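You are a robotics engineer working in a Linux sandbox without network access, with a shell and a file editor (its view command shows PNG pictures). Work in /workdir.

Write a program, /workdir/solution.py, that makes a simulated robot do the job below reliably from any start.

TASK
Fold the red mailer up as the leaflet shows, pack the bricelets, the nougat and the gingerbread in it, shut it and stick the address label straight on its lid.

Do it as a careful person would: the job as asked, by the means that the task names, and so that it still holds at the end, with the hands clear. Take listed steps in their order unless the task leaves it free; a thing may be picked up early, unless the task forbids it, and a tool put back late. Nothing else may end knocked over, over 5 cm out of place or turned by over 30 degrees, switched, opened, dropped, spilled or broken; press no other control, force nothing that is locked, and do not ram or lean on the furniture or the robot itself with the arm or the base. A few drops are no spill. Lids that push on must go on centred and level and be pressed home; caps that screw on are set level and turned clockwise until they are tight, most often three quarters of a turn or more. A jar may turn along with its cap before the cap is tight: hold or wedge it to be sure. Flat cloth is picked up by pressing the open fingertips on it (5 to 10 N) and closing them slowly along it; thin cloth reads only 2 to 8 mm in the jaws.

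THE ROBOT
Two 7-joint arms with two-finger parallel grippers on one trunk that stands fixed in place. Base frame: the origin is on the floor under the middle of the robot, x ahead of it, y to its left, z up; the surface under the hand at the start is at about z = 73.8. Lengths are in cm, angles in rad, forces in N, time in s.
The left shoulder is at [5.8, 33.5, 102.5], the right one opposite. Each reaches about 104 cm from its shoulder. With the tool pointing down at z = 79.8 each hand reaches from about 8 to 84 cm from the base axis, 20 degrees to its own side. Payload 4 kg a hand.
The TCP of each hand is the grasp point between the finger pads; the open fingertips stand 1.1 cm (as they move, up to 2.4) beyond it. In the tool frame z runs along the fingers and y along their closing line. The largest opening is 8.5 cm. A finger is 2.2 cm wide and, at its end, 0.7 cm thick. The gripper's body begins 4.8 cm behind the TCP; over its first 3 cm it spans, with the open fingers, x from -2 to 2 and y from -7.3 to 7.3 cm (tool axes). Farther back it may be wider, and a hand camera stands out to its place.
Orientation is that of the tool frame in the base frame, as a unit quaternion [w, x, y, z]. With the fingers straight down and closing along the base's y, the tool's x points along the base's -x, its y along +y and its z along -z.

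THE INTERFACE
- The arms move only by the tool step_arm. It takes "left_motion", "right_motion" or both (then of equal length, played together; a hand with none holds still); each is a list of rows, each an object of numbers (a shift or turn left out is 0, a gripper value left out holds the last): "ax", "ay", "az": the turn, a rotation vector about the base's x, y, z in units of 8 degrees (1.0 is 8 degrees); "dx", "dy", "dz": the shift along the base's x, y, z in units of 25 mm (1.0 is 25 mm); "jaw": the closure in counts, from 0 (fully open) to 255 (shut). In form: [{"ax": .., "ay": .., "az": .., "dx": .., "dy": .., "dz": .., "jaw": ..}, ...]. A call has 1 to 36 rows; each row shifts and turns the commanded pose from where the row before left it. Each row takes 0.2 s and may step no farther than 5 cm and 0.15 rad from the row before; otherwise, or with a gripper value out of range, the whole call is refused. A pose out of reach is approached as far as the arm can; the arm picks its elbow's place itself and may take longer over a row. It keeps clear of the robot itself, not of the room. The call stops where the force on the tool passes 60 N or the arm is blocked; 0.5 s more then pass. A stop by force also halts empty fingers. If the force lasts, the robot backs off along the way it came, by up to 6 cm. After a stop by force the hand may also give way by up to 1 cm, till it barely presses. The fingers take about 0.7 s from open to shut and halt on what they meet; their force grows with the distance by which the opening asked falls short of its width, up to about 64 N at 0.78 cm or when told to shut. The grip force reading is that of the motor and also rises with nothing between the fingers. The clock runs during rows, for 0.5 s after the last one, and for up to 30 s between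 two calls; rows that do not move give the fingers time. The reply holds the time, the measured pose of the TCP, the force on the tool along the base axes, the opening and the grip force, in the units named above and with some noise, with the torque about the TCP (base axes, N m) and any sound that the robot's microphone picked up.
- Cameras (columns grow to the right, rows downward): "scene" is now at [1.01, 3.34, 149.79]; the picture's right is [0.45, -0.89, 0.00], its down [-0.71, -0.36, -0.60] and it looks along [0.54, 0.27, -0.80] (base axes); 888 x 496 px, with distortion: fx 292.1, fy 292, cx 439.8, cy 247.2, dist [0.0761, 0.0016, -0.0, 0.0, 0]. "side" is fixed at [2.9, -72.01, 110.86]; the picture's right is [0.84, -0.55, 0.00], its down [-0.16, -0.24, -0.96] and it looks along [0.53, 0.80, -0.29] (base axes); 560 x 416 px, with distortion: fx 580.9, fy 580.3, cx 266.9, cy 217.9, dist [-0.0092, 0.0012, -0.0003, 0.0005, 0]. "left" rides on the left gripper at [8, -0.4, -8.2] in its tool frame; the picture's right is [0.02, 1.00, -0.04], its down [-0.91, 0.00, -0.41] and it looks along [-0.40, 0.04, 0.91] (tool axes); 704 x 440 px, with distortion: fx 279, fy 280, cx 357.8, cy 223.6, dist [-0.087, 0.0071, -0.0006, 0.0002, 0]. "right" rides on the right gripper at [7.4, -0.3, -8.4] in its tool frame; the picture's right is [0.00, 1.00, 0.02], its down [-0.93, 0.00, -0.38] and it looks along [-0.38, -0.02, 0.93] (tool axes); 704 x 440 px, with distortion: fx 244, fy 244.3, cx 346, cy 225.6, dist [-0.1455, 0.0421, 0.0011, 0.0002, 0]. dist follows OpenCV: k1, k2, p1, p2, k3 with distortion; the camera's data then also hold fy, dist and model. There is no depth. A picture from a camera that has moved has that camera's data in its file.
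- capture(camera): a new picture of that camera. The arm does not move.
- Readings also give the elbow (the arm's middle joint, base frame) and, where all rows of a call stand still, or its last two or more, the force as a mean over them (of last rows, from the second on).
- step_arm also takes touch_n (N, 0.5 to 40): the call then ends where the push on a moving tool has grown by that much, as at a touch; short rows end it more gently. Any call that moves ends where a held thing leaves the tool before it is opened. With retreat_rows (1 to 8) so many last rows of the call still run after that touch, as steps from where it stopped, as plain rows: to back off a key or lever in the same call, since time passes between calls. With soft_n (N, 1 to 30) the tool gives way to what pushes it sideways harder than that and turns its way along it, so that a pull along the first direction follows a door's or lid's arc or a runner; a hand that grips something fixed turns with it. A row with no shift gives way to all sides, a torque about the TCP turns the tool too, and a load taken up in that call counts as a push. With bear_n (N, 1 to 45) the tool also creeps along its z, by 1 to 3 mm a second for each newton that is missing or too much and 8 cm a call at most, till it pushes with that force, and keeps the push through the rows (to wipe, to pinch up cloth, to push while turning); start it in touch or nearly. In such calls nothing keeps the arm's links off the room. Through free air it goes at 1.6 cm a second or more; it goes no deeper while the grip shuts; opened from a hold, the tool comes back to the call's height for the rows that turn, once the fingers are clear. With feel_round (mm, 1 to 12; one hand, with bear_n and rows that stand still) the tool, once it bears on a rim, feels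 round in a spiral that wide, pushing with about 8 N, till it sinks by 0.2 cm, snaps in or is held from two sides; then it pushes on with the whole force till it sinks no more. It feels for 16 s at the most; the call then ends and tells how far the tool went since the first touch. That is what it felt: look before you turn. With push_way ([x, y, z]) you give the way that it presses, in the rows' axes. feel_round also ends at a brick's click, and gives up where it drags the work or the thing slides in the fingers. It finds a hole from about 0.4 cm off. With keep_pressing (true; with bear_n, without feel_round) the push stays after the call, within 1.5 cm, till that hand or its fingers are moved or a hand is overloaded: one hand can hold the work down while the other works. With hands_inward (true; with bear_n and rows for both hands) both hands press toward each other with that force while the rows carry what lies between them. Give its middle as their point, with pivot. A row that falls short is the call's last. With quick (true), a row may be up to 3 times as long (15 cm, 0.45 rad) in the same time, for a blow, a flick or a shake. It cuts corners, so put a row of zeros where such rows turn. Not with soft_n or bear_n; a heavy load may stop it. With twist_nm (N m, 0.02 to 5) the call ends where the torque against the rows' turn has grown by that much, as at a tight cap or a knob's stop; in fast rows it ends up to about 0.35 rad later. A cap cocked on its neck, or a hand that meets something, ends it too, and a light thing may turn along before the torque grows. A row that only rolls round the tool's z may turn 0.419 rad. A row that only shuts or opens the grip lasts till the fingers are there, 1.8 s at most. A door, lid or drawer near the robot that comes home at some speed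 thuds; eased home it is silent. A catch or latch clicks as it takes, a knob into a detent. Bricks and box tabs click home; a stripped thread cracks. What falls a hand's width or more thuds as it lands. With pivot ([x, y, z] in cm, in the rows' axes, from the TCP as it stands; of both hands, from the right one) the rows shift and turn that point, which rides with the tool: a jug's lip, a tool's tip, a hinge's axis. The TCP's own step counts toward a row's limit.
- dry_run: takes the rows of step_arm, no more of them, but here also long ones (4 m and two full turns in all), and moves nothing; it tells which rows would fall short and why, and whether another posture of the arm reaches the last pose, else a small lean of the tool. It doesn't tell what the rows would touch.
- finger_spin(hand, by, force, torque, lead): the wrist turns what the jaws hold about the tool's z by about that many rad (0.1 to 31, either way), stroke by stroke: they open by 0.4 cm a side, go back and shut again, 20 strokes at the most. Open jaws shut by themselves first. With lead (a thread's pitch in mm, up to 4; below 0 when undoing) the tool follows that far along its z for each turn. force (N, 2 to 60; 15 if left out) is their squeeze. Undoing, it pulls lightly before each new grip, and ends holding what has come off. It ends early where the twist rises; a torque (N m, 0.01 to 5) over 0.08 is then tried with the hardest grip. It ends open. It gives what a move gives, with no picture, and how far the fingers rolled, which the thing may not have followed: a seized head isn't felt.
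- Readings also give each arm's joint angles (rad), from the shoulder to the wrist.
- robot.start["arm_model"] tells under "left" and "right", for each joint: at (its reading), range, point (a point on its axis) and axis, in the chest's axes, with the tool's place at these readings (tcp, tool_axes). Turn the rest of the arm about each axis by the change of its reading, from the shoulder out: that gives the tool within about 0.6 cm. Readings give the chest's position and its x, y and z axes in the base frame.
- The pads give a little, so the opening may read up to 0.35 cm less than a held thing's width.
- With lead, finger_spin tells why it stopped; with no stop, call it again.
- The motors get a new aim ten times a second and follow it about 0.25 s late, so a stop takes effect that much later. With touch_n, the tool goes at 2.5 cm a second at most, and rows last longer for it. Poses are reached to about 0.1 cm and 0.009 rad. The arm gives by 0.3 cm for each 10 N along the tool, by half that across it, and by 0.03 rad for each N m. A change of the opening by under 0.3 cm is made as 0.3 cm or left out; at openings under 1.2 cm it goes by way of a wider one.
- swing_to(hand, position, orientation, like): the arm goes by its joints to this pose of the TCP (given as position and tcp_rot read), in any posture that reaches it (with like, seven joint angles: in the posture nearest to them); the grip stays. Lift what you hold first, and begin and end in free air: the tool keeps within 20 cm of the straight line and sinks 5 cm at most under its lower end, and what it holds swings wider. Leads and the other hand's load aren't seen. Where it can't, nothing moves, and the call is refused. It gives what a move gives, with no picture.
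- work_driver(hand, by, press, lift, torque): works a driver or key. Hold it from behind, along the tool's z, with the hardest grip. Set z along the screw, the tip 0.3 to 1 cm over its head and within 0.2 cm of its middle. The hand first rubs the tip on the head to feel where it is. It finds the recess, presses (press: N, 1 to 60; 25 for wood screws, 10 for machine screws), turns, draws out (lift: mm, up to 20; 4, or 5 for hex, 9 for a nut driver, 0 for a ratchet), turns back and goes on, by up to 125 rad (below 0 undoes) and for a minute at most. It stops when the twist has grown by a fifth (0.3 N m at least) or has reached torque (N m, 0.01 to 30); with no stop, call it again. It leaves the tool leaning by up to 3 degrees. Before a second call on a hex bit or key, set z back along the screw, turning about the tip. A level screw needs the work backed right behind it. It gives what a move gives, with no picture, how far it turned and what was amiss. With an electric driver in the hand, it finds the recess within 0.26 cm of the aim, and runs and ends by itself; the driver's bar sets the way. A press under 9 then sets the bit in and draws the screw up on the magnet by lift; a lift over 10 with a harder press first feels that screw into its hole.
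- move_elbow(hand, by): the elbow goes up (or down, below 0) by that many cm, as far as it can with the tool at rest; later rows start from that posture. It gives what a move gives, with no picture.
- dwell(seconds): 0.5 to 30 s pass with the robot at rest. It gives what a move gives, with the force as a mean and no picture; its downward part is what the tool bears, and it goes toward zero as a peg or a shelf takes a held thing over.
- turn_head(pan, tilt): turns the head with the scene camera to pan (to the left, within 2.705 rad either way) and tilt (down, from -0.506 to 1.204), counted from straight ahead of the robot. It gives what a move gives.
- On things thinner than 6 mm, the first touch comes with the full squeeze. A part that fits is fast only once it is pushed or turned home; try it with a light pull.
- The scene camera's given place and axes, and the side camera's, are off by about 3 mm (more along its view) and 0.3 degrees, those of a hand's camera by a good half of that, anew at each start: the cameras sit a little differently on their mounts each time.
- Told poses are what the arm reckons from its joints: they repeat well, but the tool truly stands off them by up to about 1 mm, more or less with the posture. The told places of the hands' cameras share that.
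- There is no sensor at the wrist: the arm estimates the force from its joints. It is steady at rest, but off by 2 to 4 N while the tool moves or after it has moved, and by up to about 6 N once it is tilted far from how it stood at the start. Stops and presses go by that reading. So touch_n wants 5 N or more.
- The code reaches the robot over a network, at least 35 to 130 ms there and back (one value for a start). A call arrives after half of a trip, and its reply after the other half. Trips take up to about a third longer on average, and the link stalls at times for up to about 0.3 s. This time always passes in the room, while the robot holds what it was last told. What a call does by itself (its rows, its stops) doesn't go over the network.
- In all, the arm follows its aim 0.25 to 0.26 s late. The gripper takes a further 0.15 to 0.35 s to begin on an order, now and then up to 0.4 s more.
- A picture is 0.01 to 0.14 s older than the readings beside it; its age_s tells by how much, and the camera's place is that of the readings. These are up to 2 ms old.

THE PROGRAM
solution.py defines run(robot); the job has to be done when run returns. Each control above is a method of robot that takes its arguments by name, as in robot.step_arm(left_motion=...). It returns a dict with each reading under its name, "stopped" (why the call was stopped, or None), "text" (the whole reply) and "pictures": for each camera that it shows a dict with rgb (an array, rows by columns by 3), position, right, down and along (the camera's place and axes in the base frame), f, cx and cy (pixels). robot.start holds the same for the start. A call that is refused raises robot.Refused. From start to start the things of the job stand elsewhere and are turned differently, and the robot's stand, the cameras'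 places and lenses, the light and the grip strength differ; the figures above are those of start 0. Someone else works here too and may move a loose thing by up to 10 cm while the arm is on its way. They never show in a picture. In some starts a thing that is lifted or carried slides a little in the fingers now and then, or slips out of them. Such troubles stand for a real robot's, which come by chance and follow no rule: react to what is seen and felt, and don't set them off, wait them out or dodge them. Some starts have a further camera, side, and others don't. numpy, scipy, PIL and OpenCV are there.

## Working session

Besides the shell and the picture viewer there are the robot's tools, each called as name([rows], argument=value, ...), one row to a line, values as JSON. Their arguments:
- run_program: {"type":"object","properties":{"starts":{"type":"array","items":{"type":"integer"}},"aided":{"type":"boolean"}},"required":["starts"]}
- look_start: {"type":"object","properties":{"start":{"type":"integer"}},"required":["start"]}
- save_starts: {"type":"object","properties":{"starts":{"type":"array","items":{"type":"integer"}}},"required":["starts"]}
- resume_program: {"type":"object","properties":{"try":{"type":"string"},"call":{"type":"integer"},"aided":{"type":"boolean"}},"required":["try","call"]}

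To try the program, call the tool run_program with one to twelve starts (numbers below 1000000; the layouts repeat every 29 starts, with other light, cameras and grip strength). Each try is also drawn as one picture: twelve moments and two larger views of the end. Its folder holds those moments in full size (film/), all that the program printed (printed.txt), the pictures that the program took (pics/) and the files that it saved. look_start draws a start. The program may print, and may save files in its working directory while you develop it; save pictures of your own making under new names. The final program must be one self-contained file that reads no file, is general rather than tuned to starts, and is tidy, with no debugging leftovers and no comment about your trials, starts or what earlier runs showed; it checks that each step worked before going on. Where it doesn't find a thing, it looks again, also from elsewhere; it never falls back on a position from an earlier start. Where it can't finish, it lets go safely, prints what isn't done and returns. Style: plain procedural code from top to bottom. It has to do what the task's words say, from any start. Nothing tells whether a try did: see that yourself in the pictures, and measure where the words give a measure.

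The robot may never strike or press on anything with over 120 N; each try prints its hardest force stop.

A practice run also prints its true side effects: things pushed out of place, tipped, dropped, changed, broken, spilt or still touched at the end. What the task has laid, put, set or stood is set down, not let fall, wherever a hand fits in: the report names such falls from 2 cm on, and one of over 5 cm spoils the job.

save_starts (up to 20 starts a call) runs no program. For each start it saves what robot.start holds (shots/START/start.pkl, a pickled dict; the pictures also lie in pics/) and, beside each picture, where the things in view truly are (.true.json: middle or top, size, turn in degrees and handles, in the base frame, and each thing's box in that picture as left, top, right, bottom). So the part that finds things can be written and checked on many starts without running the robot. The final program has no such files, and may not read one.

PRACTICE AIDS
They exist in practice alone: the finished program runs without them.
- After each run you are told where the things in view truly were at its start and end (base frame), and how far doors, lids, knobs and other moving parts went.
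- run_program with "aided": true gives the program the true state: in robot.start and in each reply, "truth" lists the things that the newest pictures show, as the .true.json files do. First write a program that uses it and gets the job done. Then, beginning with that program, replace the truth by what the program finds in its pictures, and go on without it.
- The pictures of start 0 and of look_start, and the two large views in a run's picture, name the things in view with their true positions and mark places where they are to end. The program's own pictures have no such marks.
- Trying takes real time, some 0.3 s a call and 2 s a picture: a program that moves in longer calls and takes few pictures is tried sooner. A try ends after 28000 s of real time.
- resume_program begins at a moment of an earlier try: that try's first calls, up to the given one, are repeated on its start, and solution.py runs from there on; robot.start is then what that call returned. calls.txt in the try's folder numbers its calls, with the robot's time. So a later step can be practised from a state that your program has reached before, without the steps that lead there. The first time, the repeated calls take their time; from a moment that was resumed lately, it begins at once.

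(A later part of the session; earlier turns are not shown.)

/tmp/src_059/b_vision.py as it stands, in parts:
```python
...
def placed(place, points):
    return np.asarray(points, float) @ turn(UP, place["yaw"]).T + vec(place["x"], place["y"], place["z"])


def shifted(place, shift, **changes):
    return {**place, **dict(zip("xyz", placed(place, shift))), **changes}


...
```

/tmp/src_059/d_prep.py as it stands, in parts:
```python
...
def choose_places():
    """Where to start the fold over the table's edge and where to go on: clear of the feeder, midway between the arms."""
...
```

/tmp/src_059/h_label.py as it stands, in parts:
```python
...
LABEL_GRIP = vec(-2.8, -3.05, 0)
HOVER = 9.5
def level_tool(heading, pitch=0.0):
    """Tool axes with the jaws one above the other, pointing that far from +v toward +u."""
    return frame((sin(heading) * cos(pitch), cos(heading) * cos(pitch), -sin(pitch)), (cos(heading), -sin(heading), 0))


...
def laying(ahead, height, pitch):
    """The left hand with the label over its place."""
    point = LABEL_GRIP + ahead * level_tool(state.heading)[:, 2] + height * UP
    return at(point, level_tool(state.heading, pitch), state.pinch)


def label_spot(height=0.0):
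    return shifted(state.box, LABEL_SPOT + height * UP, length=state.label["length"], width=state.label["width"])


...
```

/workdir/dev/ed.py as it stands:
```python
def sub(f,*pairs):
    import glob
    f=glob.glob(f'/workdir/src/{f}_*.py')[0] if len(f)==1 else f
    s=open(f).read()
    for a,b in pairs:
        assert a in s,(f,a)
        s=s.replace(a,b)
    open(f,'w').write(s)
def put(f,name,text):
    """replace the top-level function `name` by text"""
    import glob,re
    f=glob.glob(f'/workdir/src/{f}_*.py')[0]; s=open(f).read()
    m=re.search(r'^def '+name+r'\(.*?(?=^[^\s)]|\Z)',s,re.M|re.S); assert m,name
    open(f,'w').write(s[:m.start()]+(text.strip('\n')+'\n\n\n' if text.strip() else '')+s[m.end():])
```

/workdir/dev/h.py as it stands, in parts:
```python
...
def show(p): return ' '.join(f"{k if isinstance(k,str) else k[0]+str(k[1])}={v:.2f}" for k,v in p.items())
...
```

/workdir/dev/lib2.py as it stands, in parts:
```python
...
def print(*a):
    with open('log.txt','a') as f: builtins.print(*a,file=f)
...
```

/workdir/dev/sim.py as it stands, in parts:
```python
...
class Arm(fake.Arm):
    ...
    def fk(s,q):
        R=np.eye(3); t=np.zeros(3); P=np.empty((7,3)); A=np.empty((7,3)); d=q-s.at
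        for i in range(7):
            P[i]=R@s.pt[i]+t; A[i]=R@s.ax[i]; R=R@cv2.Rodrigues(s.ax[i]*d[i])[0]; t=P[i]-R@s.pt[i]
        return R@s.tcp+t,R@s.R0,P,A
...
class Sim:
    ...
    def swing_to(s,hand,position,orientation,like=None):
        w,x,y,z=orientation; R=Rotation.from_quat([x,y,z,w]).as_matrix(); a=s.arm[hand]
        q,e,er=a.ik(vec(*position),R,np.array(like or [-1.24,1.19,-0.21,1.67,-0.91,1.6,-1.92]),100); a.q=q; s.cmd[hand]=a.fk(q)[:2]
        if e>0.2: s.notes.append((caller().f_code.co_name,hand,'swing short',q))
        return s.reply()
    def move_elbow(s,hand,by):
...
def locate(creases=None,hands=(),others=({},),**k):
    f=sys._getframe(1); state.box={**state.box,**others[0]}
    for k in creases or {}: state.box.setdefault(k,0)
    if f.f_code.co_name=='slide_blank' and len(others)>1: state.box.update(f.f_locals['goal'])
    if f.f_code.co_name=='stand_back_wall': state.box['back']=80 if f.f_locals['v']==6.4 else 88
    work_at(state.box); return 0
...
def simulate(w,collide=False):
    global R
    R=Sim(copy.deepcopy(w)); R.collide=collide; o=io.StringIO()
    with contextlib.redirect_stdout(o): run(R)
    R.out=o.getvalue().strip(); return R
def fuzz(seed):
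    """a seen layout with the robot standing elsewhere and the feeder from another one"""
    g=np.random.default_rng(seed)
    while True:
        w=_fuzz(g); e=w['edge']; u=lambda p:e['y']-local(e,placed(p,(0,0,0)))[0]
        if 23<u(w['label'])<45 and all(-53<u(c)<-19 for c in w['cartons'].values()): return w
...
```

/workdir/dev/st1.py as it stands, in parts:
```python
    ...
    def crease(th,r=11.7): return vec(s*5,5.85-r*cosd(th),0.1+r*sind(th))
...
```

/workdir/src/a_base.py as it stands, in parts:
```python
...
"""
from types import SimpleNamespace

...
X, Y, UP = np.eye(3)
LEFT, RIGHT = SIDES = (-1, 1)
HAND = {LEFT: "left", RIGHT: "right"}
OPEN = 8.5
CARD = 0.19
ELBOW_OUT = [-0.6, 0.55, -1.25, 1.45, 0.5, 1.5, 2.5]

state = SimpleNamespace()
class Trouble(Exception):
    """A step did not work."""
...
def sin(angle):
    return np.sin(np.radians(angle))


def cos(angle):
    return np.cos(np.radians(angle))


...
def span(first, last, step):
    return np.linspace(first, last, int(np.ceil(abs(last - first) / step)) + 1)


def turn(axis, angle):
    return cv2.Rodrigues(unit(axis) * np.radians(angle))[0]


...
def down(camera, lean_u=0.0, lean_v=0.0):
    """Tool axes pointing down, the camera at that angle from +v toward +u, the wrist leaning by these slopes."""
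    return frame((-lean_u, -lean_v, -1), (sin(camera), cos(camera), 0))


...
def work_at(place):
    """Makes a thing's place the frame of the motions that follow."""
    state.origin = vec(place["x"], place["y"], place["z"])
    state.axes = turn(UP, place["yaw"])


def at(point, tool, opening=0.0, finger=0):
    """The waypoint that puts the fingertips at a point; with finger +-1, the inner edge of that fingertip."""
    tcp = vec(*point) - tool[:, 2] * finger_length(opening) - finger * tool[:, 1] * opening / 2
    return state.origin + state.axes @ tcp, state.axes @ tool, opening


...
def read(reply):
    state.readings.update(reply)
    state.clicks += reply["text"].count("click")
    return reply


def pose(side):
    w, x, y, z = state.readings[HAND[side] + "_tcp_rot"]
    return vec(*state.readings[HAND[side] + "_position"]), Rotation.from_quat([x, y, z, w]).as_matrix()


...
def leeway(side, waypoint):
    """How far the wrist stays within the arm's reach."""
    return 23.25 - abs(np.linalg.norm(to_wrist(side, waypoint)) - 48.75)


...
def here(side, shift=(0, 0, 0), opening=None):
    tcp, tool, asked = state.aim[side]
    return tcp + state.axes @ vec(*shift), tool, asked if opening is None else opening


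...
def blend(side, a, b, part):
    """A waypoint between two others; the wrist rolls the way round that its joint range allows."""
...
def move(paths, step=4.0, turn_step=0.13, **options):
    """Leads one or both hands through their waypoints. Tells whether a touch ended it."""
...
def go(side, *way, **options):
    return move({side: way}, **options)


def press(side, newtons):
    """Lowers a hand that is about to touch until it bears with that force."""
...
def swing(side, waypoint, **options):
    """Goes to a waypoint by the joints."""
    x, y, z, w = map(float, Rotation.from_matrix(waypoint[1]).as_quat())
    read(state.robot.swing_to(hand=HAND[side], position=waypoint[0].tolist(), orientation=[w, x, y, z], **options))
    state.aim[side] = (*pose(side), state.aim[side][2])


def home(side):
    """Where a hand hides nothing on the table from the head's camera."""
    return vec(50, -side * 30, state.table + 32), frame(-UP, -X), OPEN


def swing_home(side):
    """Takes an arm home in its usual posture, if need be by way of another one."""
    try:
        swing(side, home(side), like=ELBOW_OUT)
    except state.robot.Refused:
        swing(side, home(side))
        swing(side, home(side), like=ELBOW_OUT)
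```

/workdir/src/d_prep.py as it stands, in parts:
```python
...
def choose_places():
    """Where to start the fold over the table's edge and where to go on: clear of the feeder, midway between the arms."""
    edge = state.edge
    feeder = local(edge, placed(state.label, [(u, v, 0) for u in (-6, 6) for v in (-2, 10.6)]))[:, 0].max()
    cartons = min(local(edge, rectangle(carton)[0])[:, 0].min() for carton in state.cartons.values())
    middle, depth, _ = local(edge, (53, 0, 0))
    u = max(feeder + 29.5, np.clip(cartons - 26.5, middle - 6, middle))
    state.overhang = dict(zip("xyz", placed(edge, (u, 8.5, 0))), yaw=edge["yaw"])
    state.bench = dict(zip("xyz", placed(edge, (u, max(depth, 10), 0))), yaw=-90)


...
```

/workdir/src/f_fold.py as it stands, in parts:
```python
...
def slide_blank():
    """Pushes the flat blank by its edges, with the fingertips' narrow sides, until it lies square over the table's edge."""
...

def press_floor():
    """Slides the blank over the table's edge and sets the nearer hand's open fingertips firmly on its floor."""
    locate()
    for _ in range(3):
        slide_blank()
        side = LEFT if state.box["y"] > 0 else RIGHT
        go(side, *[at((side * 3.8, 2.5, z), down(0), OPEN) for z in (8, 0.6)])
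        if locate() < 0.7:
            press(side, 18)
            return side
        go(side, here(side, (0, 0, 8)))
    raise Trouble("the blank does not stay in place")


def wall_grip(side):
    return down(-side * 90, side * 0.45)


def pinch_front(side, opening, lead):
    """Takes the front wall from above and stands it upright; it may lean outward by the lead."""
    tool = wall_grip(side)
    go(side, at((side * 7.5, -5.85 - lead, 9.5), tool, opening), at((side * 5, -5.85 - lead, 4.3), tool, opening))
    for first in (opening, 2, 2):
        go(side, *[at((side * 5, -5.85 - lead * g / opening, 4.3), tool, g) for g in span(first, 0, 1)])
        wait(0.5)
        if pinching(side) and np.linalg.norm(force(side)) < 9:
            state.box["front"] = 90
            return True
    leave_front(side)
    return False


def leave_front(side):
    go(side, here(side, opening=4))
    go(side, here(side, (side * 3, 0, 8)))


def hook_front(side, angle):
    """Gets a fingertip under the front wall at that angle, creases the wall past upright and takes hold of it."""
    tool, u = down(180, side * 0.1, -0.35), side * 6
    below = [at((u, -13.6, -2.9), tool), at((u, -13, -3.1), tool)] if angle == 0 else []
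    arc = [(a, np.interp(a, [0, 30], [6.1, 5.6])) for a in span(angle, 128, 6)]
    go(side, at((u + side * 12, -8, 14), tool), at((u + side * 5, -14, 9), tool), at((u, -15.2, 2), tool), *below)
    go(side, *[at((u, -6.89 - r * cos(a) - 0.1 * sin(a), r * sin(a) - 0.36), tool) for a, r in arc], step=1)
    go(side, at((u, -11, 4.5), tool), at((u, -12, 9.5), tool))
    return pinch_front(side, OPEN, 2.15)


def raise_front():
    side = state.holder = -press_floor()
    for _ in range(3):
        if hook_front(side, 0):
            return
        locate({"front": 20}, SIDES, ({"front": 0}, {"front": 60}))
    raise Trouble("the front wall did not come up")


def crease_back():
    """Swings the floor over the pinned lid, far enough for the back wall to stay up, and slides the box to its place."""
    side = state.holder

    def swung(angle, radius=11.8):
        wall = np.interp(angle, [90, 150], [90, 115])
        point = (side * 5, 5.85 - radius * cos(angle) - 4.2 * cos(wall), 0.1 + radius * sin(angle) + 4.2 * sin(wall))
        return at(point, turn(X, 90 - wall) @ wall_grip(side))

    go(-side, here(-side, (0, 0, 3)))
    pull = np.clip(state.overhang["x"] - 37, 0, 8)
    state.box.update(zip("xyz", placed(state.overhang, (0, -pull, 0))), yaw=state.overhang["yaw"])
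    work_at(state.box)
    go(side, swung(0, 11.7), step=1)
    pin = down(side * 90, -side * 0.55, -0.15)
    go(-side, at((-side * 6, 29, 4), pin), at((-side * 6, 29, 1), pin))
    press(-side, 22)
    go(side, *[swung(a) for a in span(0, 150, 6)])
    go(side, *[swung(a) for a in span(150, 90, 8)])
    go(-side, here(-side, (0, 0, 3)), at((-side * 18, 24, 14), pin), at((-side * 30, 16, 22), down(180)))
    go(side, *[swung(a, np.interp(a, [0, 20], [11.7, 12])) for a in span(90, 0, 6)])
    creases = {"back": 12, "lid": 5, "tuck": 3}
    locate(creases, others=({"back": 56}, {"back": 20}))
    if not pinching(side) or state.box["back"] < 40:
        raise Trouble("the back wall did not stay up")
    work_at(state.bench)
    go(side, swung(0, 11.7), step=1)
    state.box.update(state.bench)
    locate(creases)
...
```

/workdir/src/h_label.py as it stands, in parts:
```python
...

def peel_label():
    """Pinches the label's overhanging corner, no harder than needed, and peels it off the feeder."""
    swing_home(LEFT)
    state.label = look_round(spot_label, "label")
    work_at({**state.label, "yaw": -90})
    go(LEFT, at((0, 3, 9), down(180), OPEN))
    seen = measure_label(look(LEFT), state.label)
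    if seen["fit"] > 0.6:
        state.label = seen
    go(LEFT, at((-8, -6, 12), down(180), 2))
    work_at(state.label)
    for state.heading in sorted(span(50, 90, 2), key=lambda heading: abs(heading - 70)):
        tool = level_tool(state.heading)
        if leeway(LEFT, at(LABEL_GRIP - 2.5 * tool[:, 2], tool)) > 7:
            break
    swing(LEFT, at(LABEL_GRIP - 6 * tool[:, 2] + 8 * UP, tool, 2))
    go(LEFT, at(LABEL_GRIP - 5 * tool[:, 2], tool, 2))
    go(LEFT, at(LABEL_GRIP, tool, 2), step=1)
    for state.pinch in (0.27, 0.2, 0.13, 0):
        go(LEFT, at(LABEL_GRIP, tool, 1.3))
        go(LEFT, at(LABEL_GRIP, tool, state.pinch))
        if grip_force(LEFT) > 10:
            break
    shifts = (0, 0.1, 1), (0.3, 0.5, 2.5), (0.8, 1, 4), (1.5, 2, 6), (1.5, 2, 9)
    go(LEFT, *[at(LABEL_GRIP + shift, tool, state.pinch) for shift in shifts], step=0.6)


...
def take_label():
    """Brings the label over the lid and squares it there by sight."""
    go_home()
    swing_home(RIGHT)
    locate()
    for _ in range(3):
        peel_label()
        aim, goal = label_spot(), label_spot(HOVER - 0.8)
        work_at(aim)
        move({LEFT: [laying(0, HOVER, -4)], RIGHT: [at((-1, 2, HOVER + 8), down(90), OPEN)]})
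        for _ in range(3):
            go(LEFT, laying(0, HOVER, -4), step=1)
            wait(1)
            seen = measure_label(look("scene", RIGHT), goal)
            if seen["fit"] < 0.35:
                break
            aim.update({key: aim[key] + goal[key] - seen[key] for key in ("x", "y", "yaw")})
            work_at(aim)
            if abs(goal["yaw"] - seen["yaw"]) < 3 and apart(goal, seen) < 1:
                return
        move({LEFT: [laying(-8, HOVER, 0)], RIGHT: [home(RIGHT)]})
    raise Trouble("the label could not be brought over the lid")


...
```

```bash
cd /workdir && cat > /tmp/a.py <<'E'
exec(open('/workdir/dev/sim.py').read())
import itertools
seed=int(sys.argv[1]); hand=sys.argv[2]; names=sys.argv[3].split(',')
r=simulate(fuzz(seed)); print(show(state.overhang),show(state.bench),state.holder)
for where,g in itertools.groupby([x for x in r.rows if x[1][0]==hand],key=lambda x:x[0]):
    g=list(g)
    if where.split(':')[0] in names:
        Q=np.array([x[2] for x in g]); E=np.array([r.arm[g[0][1]].fk(q)[2][3] for q in Q])
        print(where,Q[-1],'elbow',E[-1].round(),'minz %.0f min j2 %.2f min j6 %.2f'%(E[:,2].min(),Q[:,1].min(),Q[:,5].min()))
E
python3 /tmp/a.py 25 l hook_front,pinch_front,set_back,fold_ears,second_side; python3 /tmp/a.py 75 r hook_front,pinch_front,set_back,slide_blank | tail -9
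```

```text
x=33.57 y=-6.93 z=72.90 yaw=-91.98 x=52.74 y=-7.59 z=72.90 yaw=-90.00 -1
hook_front:78 [ 1.05  0.91 -0.61  2.2   1.64  0.78  0.15] elbow [ 23.   5. 129.] minz 129 min j2 0.27 min j6 0.65
hook_front:79 [ 0.75  0.73 -0.67  2.11  1.38  0.72  0.69] elbow [ 27.  15. 134.] minz 130 min j2 0.69 min j6 0.72
hook_front:80 [ 0.87  0.59 -0.81  2.14  1.14  0.84  0.68] elbow [ 21.  16. 138.] minz 135 min j2 0.59 min j6 0.75
pinch_front:57 [ 0.73  0.63 -0.26  2.28  0.93 -0.14 -0.25] elbow [ 25.  17. 136.] minz 136 min j2 0.49 min j6 -0.14
pinch_front:59 [ 0.52  0.65 -0.47  2.24  1.02 -0.01 -0.27] elbow [ 28.  21. 136.] minz 136 min j2 0.63 min j6 -0.14
set_back:138 [-0.09  1.55 -1.68  0.61  0.99  1.46  2.69] elbow [ 48.  38. 104.] minz 104 min j2 0.99 min j6 0.79
set_back:139 [ 0.05  1.42 -1.4   1.12  1.1   1.39  2.04] elbow [ 48.  32. 109.] minz 103 min j2 1.41 min j6 1.12
set_back:144 [-0.23  1.5  -1.68  0.98  0.97  1.36  2.47] elbow [ 47.  44. 106.] minz 103 min j2 1.41 min j6 1.12
set_back:145 [-0.75  1.44 -1.69  1.83  1.08  1.06  2.12] elbow [ 36.  62. 109.] minz 106 min j2 1.44 min j6 1.06
hook_front:78 [ 0.29  1.07 -1.13  2.07  1.64  1.12  0.78] elbow [ 41.  23. 123.] minz 113 min j2 0.86 min j6 0.99
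hook_front:79 [ 0.13  1.09 -1.14  1.81  1.55  1.08  1.21] elbow [ 43.  29. 122.] minz 122 min j2 1.04 min j6 1.08
hook_front:80 [ 0.18  0.94 -1.25  1.96  1.43  1.14  1.05] elbow [ 39.  28. 128.] minz 124 min j2 0.94 min j6 1.09
pinch_front:57 [-0.14  1.17 -1.19  1.83  1.22  0.7   0.05] elbow [ 44.  39. 119.] minz 119 min j2 0.95 min j6 0.70
pinch_front:59 [-0.17  1.18 -1.23  1.77  1.17  0.76  0.14] elbow [ 44.  40. 119.] minz 119 min j2 1.17 min j6 0.70
second_side:302 [-0.36  1.06 -1.58  1.71  1.06  1.51  1.81] elbow [ 40.  47. 124.] minz 124 min j2 1.02 min j6 0.90
fold_ears:169 [-0.52  1.8  -1.71  1.37  1.18  1.04  2.48] elbow [41. 54. 93.] minz 93 min j2 1.11 min j6 1.04
fold_ears:170 [-0.37  1.61 -1.46  1.93  2.09  0.86  1.27] elbow [ 45.  49. 102.] minz 93 min j2 1.61 min j6 0.74
fold_ears:174 [-0.56  1.58 -1.46  2.11  2.07  0.85  1.29] elbow [ 41.  56. 103.] minz 101 min j2 1.58 min j6 0.83
fold_ears:177 [-0.33  1.31 -1.41  1.91  1.36  1.    1.61] elbow [ 44.  47. 114.] minz 109 min j2 1.21 min j6 0.85
fold_ears:178 [-0.15  1.34 -1.4   1.65  1.31  1.05  1.69] elbow [ 46.  40. 113.] minz 112 min j2 1.31 min j6 1.01
fold_ears:180 [-0.36  1.25 -1.53  1.72  1.17  1.16  1.82] elbow [ 43.  48. 117.] minz 112 min j2 1.25 min j6 1.05
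second_side:313 [-0.66  0.91 -1.73  1.43  0.92  1.78  2.25] elbow [ 31.  54. 129.] minz 124 min j2 0.91 min j6 1.45
slide_blank:29 [ 0.4   0.62 -0.45  2.26  0.75  0.46  0.15] elbow [ 29. -24. 137.] minz 136 min j2 0.62 min j6 0.46
slide_blank:30 [ 0.37  0.61 -0.46  2.27  0.74  0.47  0.17] elbow [ 28. -25. 137.] minz 137 min j2 0.61 min j6 0.47
slide_blank:31 [ 0.15  0.4  -0.72  2.18  0.46  0.76  0.43] elbow [ 22. -31. 141.] minz 139 min j2 0.40 min j6 0.57
hook_front:78 [-1.73 -0.72 -2.84  2.49 -0.25 -0.28  2.22] elbow [  9.  -5. 134.] minz 134 min j2 -0.72 min j6 -0.28
hook_front:79 [-1.93 -0.5  -2.74  2.31 -0.16  0.06  2.45] elbow [ 12. -13. 139.] minz 135 min j2 -0.68 min j6 -0.24
hook_front:80 [-1.27 -0.36 -2.25  2.36 -0.16  0.29  2.26] elbow [ -0. -19. 142.] minz 140 min j2 -0.48 min j6 0.05
pinch_front:57 [-2.34 -0.54 -2.77  2.37 -1.49  0.57  2.53] elbow [ 20. -16. 138.] minz 138 min j2 -0.54 min j6 0.24
pinch_front:59 [-2.37 -0.53 -2.74  2.31 -1.34  0.61  2.41] elbow [ 20. -17. 139.] minz 138 min j2 -0.54 min j6 0.57
set_back:138 [-3.05 -0.52 -3.05  1.86 -0.77  0.92  3.05] elbow [ 27. -29. 139.] minz 138 min j2 -0.56 min j6 0.92
```

```bash
cd /workdir && python3 - <<'E'
import sys; sys.path.insert(0,'dev')
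from ed import *
sub('f',("go(side, at((u + side * 12, -8, 14), tool), at((u + side * 5, -14, 9), tool), at((u, -15.2, 2), tool), *below)",
 "go(side, at((u + side * 12, -8, 14), down(180)), at((u, -14.5, 9), down(180)), at((u, -15.2, 2), tool), *below)"),
 ("    tool, u = down(180, side * 0.1, -0.35), side * 6\n","    tool, u = hook_tool(side), side * 6\n"))
put('f','wall_grip','''
def wall_grip(side):
    return down(-side * 90, side * 0.45)


def hook_tool(side):
    return down(180, side * 0.1, -0.35)


def swung(side, angle, radius=11.8):
    """The hand on the front wall, with the floor swung up by that angle about its back crease."""
    wall = np.interp(angle, [90, 150], [90, 115])
    point = (side * 5, 5.85 - radius * cos(angle) - 4.2 * cos(wall), 0.1 + radius * sin(angle) + 4.2 * sin(wall))
    return at(point, turn(X, 90 - wall) @ wall_grip(side))


def choose_holder():
    """The hand that takes the front wall: the one that reaches better both under it and over the lid."""
    def margin(side):
        work_at(state.pulled)
        far = leeway(side, swung(side, 150))
        work_at(state.overhang)
        near = leeway(side, at((side * 6, -15.2, -2), hook_tool(side)))
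        return near if far > -1 else min(near, far)
    state.holder = max(SIDES, key=margin)
''')
put('f','press_floor','''
def press_floor(side):
    """Slides the blank over the table's edge and sets a hand's open fingertips firmly on its floor."""
    locate()
    for _ in range(3):
        slide_blank()
        go(side, *[at((side * 3.8, 2.5, z), down(0), OPEN) for z in (8, 0.6)])
        if locate() < 0.7:
            return press(side, 18)
        go(side, here(side, (0, 0, 8)))
    raise Trouble("the blank does not stay in place")
''')
put('f','raise_front','''
def raise_front():
    choose_holder()
    press_floor(-state.holder)
    for _ in range(3):
        if hook_front(state.holder, 0):
            return
        locate({"front": 20}, SIDES, ({"front": 0}, {"front": 60}))
    raise Trouble("the front wall did not come up")
''')
sub('f',('''    side = state.holder

    def swung(angle, radius=11.8):
        wall = np.interp(angle, [90, 150], [90, 115])
        point = (side * 5, 5.85 - radius * cos(angle) - 4.2 * cos(wall), 0.1 + radius * sin(angle) + 4.2 * sin(wall))
        return at(point, turn(X, 90 - wall) @ wall_grip(side))

''','''    side = state.holder
'''),('''    pull = np.clip(state.overhang["x"] - 37, 0, 8)
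    state.box.update(zip("xyz", placed(state.overhang, (0, -pull, 0))), yaw=state.overhang["yaw"])
''','''    state.box.update(state.pulled)
'''),("swung(0, 11.7)","swung(side, 0, 11.7)"),("swung(a)","swung(side, a)"),("swung(a, np","swung(side, a, np"))
sub('d',('''    state.bench = dict(zip(''','''    state.pulled = shifted(state.overhang, (0, np.clip(37 - state.overhang["x"], -8, 0), 0))
    state.bench = dict(zip('''))
sub('a',('''def home(side):''','''def raise_elbow(side):
    read(state.robot.move_elbow(hand=HAND[side], by=30))


def home(side):'''))
sub('h',('''    for state.heading in sorted(span(50, 90, 2), key=lambda heading: abs(heading - 70)):
        tool = level_tool(state.heading)
        if leeway(LEFT, at(LABEL_GRIP - 2.5 * tool[:, 2], tool)) > 7:
            break
    swing(LEFT, at(LABEL_GRIP - 6 * tool[:, 2] + 8 * UP, tool, 2))
''','''    state.heading = max(span(44, 90, 2), key=lambda h: min(leeway(LEFT, at(LABEL_GRIP, level_tool(h))), 7) - abs(h - 70) / 20)
    tool = level_tool(state.heading)
    go(LEFT, at(LABEL_GRIP - 6 * tool[:, 2] + 8 * UP, tool, 2))
    raise_elbow(LEFT)
'''))
sub('dev/fz',("if q[1]>1.8 and","if q[1]>1.88 and"),("        if q[3]<0.2:","        if 'label' in fn and h=='left' and q[5]<0.4: ev.setdefault(('j6 small',where,'l'),0)\n        if q[3]<0.2:"))
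E
time dev/fz 0 200 | grep -v "pick\|gauge\|squeeze\|set_aside"
```

```text
FAIL take the label  30 x 36..54 y -15..6 [3, 5, 10, 11]
SHORT peel_label:26 l 1 x 36..36 y 3..3 [20]
SHORT peel_label:28 l 10 x 37..53 y -7..5 [3, 10, 11, 64]
SHORT peel_label:29 l 8 x 38..52 y -6..3 [5, 13, 28, 44]
SHORT peel_label:31 l 2 x 45..54 y 0..6 [36, 76]
SHORT peel_label:32 l 1 x 42..42 y 3..3 [97]
SHORT take_label:58 l 8 x 40..53 y -15..6 [42, 113, 119, 164]
elbow low peel_label l 199 x 34..54 y -16..7 [0, 1, 2, 3]
j6 small lay_label:76 l 165 x 34..54 y -16..7 [0, 1, 2, 4]
j6 small lay_label:77 l 165 x 34..54 y -16..7 [0, 1, 2, 4]
j6 small lay_label:81 l 165 x 34..54 y -16..7 [0, 1, 2, 4]
j6 small lay_label:82 l 165 x 34..54 y -16..7 [0, 1, 2, 4]
j6 small lay_label:83 l 167 x 34..54 y -16..7 [0, 1, 2, 4]
j6 small peel_label:26 l 17 x 34..54 y -13..0 [8, 23, 24, 27]
j6 small peel_label:28 l 9 x 40..54 y -13..-0 [8, 23, 24, 27]
j6 small peel_label:29 l 11 x 40..54 y -13..-0 [8, 23, 24, 27]
j6 small peel_label:31 l 11 x 40..54 y -13..-0 [8, 23, 24, 27]
j6 small peel_label:32 l 11 x 40..54 y -13..-0 [8, 23, 24, 27]
j6 small peel_label:36 l 17 x 34..54 y -13..0 [8, 23, 24, 27]
j6 small take_label:58 l 178 x 34..54 y -16..7 [0, 1, 2, 4]
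j6 small take_label:60 l 168 x 34..54 y -16..7 [0, 1, 2, 4]
lean>3 crease_back:124 l 3 x 50..54 y -12..-11 [59, 132, 175]
lean>3 crease_back:125 l 3 x 50..54 y -12..-11 [59, 132, 175]
lean>3 hook_front:100 r 1 x 37..37 y 2..2 [111]
lean>3 hook_front:98 l 3 x 35..47 y -2..1 [151, 186, 195]
lean>3 hook_front:98 r 2 x 37..52 y -13..2 [111, 170]
lean>3 hook_front:99 l 2 x 35..41 y -2..1 [151, 195]
lean>3 hook_front:99 r 1 x 37..37 y 2..2 [111]
lean>3 set_back:152 l 1 x 54..54 y -12..-12 [132]
lean>3 set_back:153 l 1 x 54..54 y -12..-12 [132]
lean>3 slide_blank:25 r 3 x 48..54 y -12..6 [68, 88, 132]
lean>3 slide_blank:26 r 2 x 51..53 y -2..2 [68, 150]
lean>3 slide_blank:28 r 2 x 51..53 y -2..2 [68, 150]
lean>3 slide_blank:29 r 6 x 34..53 y -10..2 [25, 43, 57, 68]
lean>3 slide_blank:30 r 3 x 34..35 y -10..-4 [43, 57, 72]
lean>3 tuck_in:103 l 5 x 39..54 y -16..-11 [1, 82, 132, 149]
lean>3 tuck_in:106 l 7 x 52..54 y -13..-8 [12, 19, 58, 105]
lean>3 tuck_in:111 l 8 x 52..54 y -13..-7 [12, 19, 58, 64]
lean>8 slide_blank:25 r 1 x 53..53 y -2..-2 [150]
lean>8 slide_blank:30 r 1 x 34..34 y -7..-7 [25]
limit j2 peel_label:28 l 68 x 34..54 y -16..6 [5, 7, 13, 17]
limit j2 peel_label:29 l 171 x 34..54 y -16..7 [0, 1, 2, 4]
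limit j2 peel_label:31 l 163 x 34..54 y -16..7 [0, 1, 2, 4]
limit j2 peel_label:32 l 161 x 34..54 y -16..7 [0, 1, 2, 4]
limit j2 peel_label:36 l 157 x 34..54 y -16..7 [0, 1, 2, 4]
limit j2 take_label:58 l 60 x 34..54 y -15..6 [0, 4, 17, 18]
limit j2 take_label:60 l 5 x 44..52 y -15..-5 [18, 55, 100, 159]
limit j3 peel_label:28 l 1 x 53..53 y -7..-7 [64]
limit j4 fold_tuck:70 r 3 x 50..52 y -11..-7 [15, 58, 112]
limit j4 fold_tuck:72 r 3 x 50..52 y -11..-7 [15, 58, 112]
limit j4 hook_front:98 r 1 x 37..37 y 2..2 [111]
limit j4 hook_front:99 r 1 x 37..37 y 2..2 [111]
limit j4 pinch_front:77 l 3 x 34..37 y -4..1 [142, 163, 195]
limit j4 pinch_front:77 r 1 x 37..37 y 2..2 [111]
limit j5 hook_front:100 r 1 x 45..45 y 5..5 [11]
limit j5 hook_front:98 r 1 x 45..45 y 5..5 [11]
limit j5 hook_front:99 r 1 x 45..45 y 5..5 [11]
limit j6 peel_label:26 l 3 x 36..39 y -2..3 [3, 10, 20]
limit j6 peel_label:28 l 9 x 37..54 y -13..5 [3, 10, 11, 76]
limit j7 fold_ears:183 r 13 x 51..54 y -12..-7 [1, 12, 19, 55]
limit j7 peel_label:26 l 187 x 34..54 y -16..7 [0, 1, 2, 3]
limit j7 peel_label:28 l 195 x 34..54 y -16..7 [0, 1, 2, 4]
limit j7 peel_label:29 l 66 x 35..53 y -15..7 [0, 6, 12, 15]
limit j7 peel_label:31 l 9 x 43..53 y -13..1 [15, 16, 23, 33]
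limit j7 peel_label:32 l 9 x 43..53 y -13..1 [15, 16, 23, 33]
limit j7 peel_label:36 l 23 x 37..54 y -13..6 [7, 15, 16, 17]
limit j7 set_back:152 r 7 x 52..54 y -13..-8 [12, 19, 58, 105]
limit j7 stand_back_wall:207 r 15 x 39..54 y -16..-7 [1, 12, 19, 55]
asides 1.19
real	3m6.225s
user	6m9.320s
sys	0m0.148s
```

```bash
cd /workdir && python3 - <<'E'
import sys; sys.path.insert(0,'dev')
from ed import *
put('a','swing','''
def swing(side, waypoint, posture):
    """Goes to a waypoint by the joints, in about that posture; if need be by way of another one."""
    x, y, z, w = map(float, Rotation.from_matrix(waypoint[1]).as_quat())
    goal = {"hand": HAND[side], "position": waypoint[0].tolist(), "orientation": [w, x, y, z]}
    for options in ({"like": posture}, {}, {"like": posture}):
        with suppress(state.robot.Refused):
            read(state.robot.swing_to(**goal, **options))
            if options:
                break
    state.aim[side] = (*pose(side), state.aim[side][2])
    if np.linalg.norm(pose(side)[0] - waypoint[0]) > 1:
        raise Trouble(f"the {HAND[side]} arm finds no way")
''')
put('a','swing_home','''
def swing_home(side):
    swing(side, home(side), HAND_DOWN)
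''')
sub('a',("ELBOW_OUT = [-0.6, 0.55, -1.25, 1.45, 0.5, 1.5, 2.5]","HAND_DOWN = [-0.6, 0.55, -1.25, 1.45, 0.5, 1.5, 2.5]\nHAND_LEVEL = [-1.2, 1.3, -0.2, 1.7, -0.9, 1.5, -1.8]"),
("from types import","from contextlib import suppress\nfrom types import"))
sub('h',("    go(LEFT, at(LABEL_GRIP - 6 * tool[:, 2] + 8 * UP, tool, 2))\n","    swing(LEFT, at(LABEL_GRIP - 6 * tool[:, 2] + 8 * UP, tool, 2), HAND_LEVEL)\n"))
E
time dev/fz 0 200 | grep "label\|FAIL"
```

```text
elbow low take_label l 1 x 36..36 y 3..3 [20]
j6 small lay_label:76 l 1 x 36..36 y 3..3 [20]
j6 small lay_label:77 l 1 x 36..36 y 3..3 [20]
j6 small lay_label:81 l 2 x 36..37 y 1..3 [10, 20]
j6 small lay_label:82 l 2 x 36..37 y 1..3 [10, 20]
j6 small lay_label:83 l 10 x 34..46 y -10..3 [3, 10, 20, 22]
j6 small take_label:58 l 1 x 36..36 y 3..3 [20]
j6 small take_label:60 l 1 x 36..36 y 3..3 [20]
lean>3 lay_label:82 l 3 x 49..53 y -1..6 [42, 179, 188]
lean>3 lay_label:83 l 2 x 49..53 y -9..-7 [64, 171]
limit j4 lay_label:83 l 1 x 53..53 y -7..-7 [64]
limit j5 lay_label:77 l 2 x 49..53 y -9..-7 [64, 171]
limit j5 lay_label:81 l 2 x 49..53 y -9..-7 [64, 171]
limit j5 lay_label:82 l 2 x 49..53 y -9..-7 [64, 171]
limit j6 peel_label:28 l 26 x 36..54 y -15..6 [3, 5, 10, 11]
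real	3m5.837s
user	6m8.005s
sys	0m0.169s
```

```bash
cd /workdir && python3 - <<'E'
import sys; sys.path.insert(0,'dev')
from ed import *
sub('h',("HAND_LEVEL)\n    raise_elbow(LEFT)\n","HAND_LEVEL)\n"),
('''        move({LEFT: [laying(0, HOVER, -4)], RIGHT: [at((-1, 2, HOVER + 8), down(90), OPEN)]})
''','''        for part in (0.3, 0.5, 1):
            go(LEFT, blend(LEFT, state.aim[LEFT], laying(0, HOVER, -4), part))
            raise_elbow(LEFT)
        go(RIGHT, at((-1, 2, HOVER + 8), down(90), OPEN))
'''))
E
cat > dev/pre_label.py <<'E'
def _no(*a): pass
def make_room(): choose_places(); state.box.update(state.bench)
def calibrate(): state.box=dict(R.w['box']); state.table=R.w['table']
raise_front=crease_back=set_back=first_side=second_side=pack=fold_wings=fold_tuck=shut_lid=_no
E
time PRE="$(cat dev/pre_label.py)" dev/fz 0 400
```

```text
FAIL stick the label on.  1 x 51..51 y -12..-12 [242]
SHORT lay_label:79 l 1 x 51..51 y -12..-12 [242]
elbow low lay_label l 1 x 51..51 y -12..-12 [242]
lean>3 lay_label:84 l 6 x 47..54 y -1..6 [42, 179, 188, 249]
lean>3 lay_label:85 l 2 x 49..53 y -9..-7 [64, 171]
limit j2 lay_label:79 l 1 x 51..51 y -12..-12 [242]
limit j4 lay_label:78 l 1 x 54..54 y 4..4 [249]
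limit j4 lay_label:84 l 3 x 48..53 y 1..6 [119, 174, 330]
limit j4 lay_label:85 l 8 x 47..53 y -9..1 [42, 64, 119, 171]
limit j5 lay_label:78 l 1 x 51..51 y -12..-12 [242]
limit j5 lay_label:79 l 2 x 51..53 y -12..-7 [64, 242]
limit j5 lay_label:83 l 1 x 53..53 y -7..-7 [64]
limit j5 lay_label:84 l 1 x 53..53 y -7..-7 [64]
limit j5 take_label:62 l 1 x 51..51 y -12..-12 [242]
limit j6 peel_label:27 l 13 x 33..46 y -5..6 [3, 10, 20, 79]
limit j6 take_label:62 l 9 x 47..54 y -9..6 [42, 64, 171, 179]
limit j7 peel_label:22 l 2 x 35..38 y 4..4 [215, 220]
asides 0.0
real	0m45.464s
user	1m29.569s
sys	0m0.061s
```

```bash
cd /workdir && python3 - <<'E'
import sys; sys.path.insert(0,'dev')
from ed import *
sub('h',('''    work_at(state.label)
    state.heading = max(span(44, 90, 2), key=lambda h: min(leeway(LEFT, at(LABEL_GRIP, level_tool(h))), 7) - abs(h - 70) / 20)
''','''    state.heading = max(span(50, 90, 2), key=comfort)
    work_at(state.label)
'''),('''def peel_label():''','''def comfort(heading):
    """How well the left arm reaches the label's corner from that heading, both at the feeder and on the lid."""
    margins = [7]
    for place in (state.label, label_spot()):
        work_at(place)
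        margins.append(leeway(LEFT, at(LABEL_GRIP, level_tool(heading))))
    return min(margins) - abs(heading - 70) / 20


def peel_label():'''))
E
time PRE="$(cat dev/pre_label.py)" dev/fz 0 400; python3 /tmp/a.py 242 l peel_label,take_label,lay_label
```

```text
lean>3 lay_label:93 l 3 x 47..53 y -1..6 [179, 188, 395]
lean>3 lay_label:94 l 1 x 49..49 y -9..-9 [171]
lean>3 peel_label:36 l 1 x 53..53 y -7..-7 [64]
limit j4 lay_label:93 l 3 x 48..53 y 1..6 [119, 174, 179]
limit j4 lay_label:94 l 8 x 47..53 y -12..1 [42, 119, 171, 183]
limit j6 peel_label:36 l 13 x 33..46 y -5..6 [3, 10, 20, 79]
limit j6 take_label:71 l 8 x 47..54 y -9..4 [42, 64, 171, 183]
limit j7 peel_label:31 l 2 x 35..38 y 4..4 [215, 220]
asides 0.0
x=50.99 y=-12.24 z=74.38 yaw=-95.63 x=52.48 y=-12.38 z=74.38 yaw=-90.00 1
peel_label:27 [-0.18  1.07 -0.98  0.8   0.81  1.55  2.69] elbow [ 42.  40. 123.] minz 123 min j2 0.65 min j6 1.51
peel_label:31 [-0.5   0.86 -1.07  1.21  0.74  1.46  2.67] elbow [ 33.  49. 130.] minz 125 min j2 0.86 min j6 1.46
peel_label:36 [-0.67  1.6  -0.33  0.7  -0.96  1.79 -2.44] elbow [ 39.  59. 101.] minz 101 min j2 1.49 min j6 1.78
peel_label:37 [-0.62  1.56 -0.35  0.84 -0.97  1.68 -2.37] elbow [ 40.  58. 103.] minz 102 min j2 1.56 min j6 1.68
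peel_label:39 [-0.62  1.56 -0.35  0.84 -0.97  1.68 -2.37] elbow [ 40.  58. 103.] minz 103 min j2 1.56 min j6 1.68
peel_label:40 [-0.62  1.56 -0.35  0.84 -0.97  1.68 -2.37] elbow [ 40.  58. 103.] minz 103 min j2 1.56 min j6 1.68
peel_label:44 [-0.61  1.37 -0.39  1.   -1.02  1.62 -2.43] elbow [ 39.  57. 111.] minz 104 min j2 1.37 min j6 1.62
take_label:67 [ 0.43  1.24 -0.37  2.29 -2.8   1.88 -1.12] elbow [ 42.  17. 116.] minz 114 min j2 1.06 min j6 1.16
take_label:71 [ 0.73  1.18 -0.    2.3  -2.99  1.97 -1.52] elbow [ 35.   7. 119.] minz 119 min j2 1.18 min j6 1.97
lay_label:87 [ 0.74  0.98  0.    2.29 -3.01  1.51 -1.55] elbow [ 32.  10. 126.] minz 121 min j2 0.98 min j6 1.51
lay_label:88 [ 0.76  0.83  0.01  2.25 -3.01  1.01 -1.59] elbow [ 29.  12. 131.] minz 124 min j2 0.83 min j6 1.01
lay_label:92 [ 0.76  0.81  0.01  2.26 -3.01  0.99 -1.59] elbow [ 29.  13. 132.] minz 132 min j2 0.81 min j6 0.99
lay_label:93 [ 0.74  0.81  0.01  2.38 -3.    1.11 -1.57] elbow [ 29.  13. 132.] minz 132 min j2 0.80 min j6 0.99
lay_label:94 [ 0.47  0.61  0.06  2.5  -2.65  1.04 -1.63] elbow [ 28.  23. 137.] minz 133 min j2 0.61 min j6 1.04
real	0m44.503s
user	1m27.519s
sys	0m0.071s
```

```bash
cd /workdir && grep -h "out of reach\|blocked" runs/*/log.txt runs/*/printed.txt 2>/dev/null | grep -v "joint [0-9, ]* at its end\|Trouble" | cut -c1-330 | sort | uniq | head -12; python3 - <<'E'
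import sys; sys.path.insert(0,'dev')
from ed import *
put('a','raise_elbow','''
def bend_wrist(side):
    """Raises the elbow while the wrist is nearly straight, where the arm would drop it onto the table."""
    if state.readings[HAND[side] + "_joint angles"][5] < 1.25:
        read(state.robot.move_elbow(hand=HAND[side], by=15))
''')
sub('h',('raise_elbow','bend_wrist'))
E
time PRE="$(cat dev/pre_label.py)" dev/fz 0 400
```

```text
    if 'out of reach' in r['text']: raise RuntimeError('reach')
   TEXT right hand out of reach, approached as far as the arm can: row 13 (row 13: the arm would meet the robot's body; short by 0.6 cm and 0.0 rad)
!STOP stopped in row 2 (left hand): the arm was blocked (upper arm on something outside); the commanded po
!STOP stopped in row 5 (left hand): the arm was blocked (hand on something outside); the commanded pose is
Stopped: a pose is out of reach. Not done: fold the tuck, shut the lid, take the label, stick the label on.
Stopped: a pose is out of reach. Not done: pack the nougat, pack the gingerbread, fold the wings, fold the tuck, shut the lid, take the label, stick the label on.
Stopped: a pose is out of reach. Not done: raise the back wall, set the back wall upright, build the first side, build the second side, pack the bricelets, pack the nougat, pack the gingerbread, fold the wings, fold the tuck, shut the lid, take the label, stick the label on.
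Stopped: a pose is out of reach. Not done: set the back wall upright, build the first side, build the second side, pack the bricelets, pack the nougat, pack the gingerbread, fold the wings, fold the tuck, shut the lid, take the label, stick the label on.
Stopped: the arm was stopped in row 2 (left hand): the arm was blocked (upper arm on something outside); the commanded pose is now the measured one. Not done: stick the label on.
Stopped: the arm was stopped in row 5 (left hand): the arm was blocked (hand on something outside); the commanded pose is now the measured one. Not done: make room, raise the front wall, raise the back wall, set the back wall upright, build the first side, build the second side, pack the bricelets, pack the nougat, pack the ging
The left hand could not be lifted clear: a pose is out of reach
The right hand could not be lifted clear: a pose is out of reach
lean>3 lay_label:93 l 3 x 47..53 y -1..6 [179, 188, 395]
lean>3 lay_label:94 l 1 x 49..49 y -9..-9 [171]
lean>3 peel_label:36 l 1 x 53..53 y -7..-7 [64]
limit j4 lay_label:94 l 1 x 52..52 y -2..-2 [183]
limit j5 lay_label:88 l 2 x 49..51 y -12..-9 [171, 242]
limit j5 lay_label:92 l 2 x 49..51 y -12..-9 [171, 242]
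limit j5 lay_label:93 l 2 x 49..51 y -12..-9 [171, 242]
limit j6 peel_label:36 l 13 x 33..46 y -5..6 [3, 10, 20, 79]
limit j7 peel_label:31 l 2 x 35..38 y 4..4 [215, 220]
asides 0.0
real	0m43.647s
user	1m25.633s
sys	0m0.073s
```

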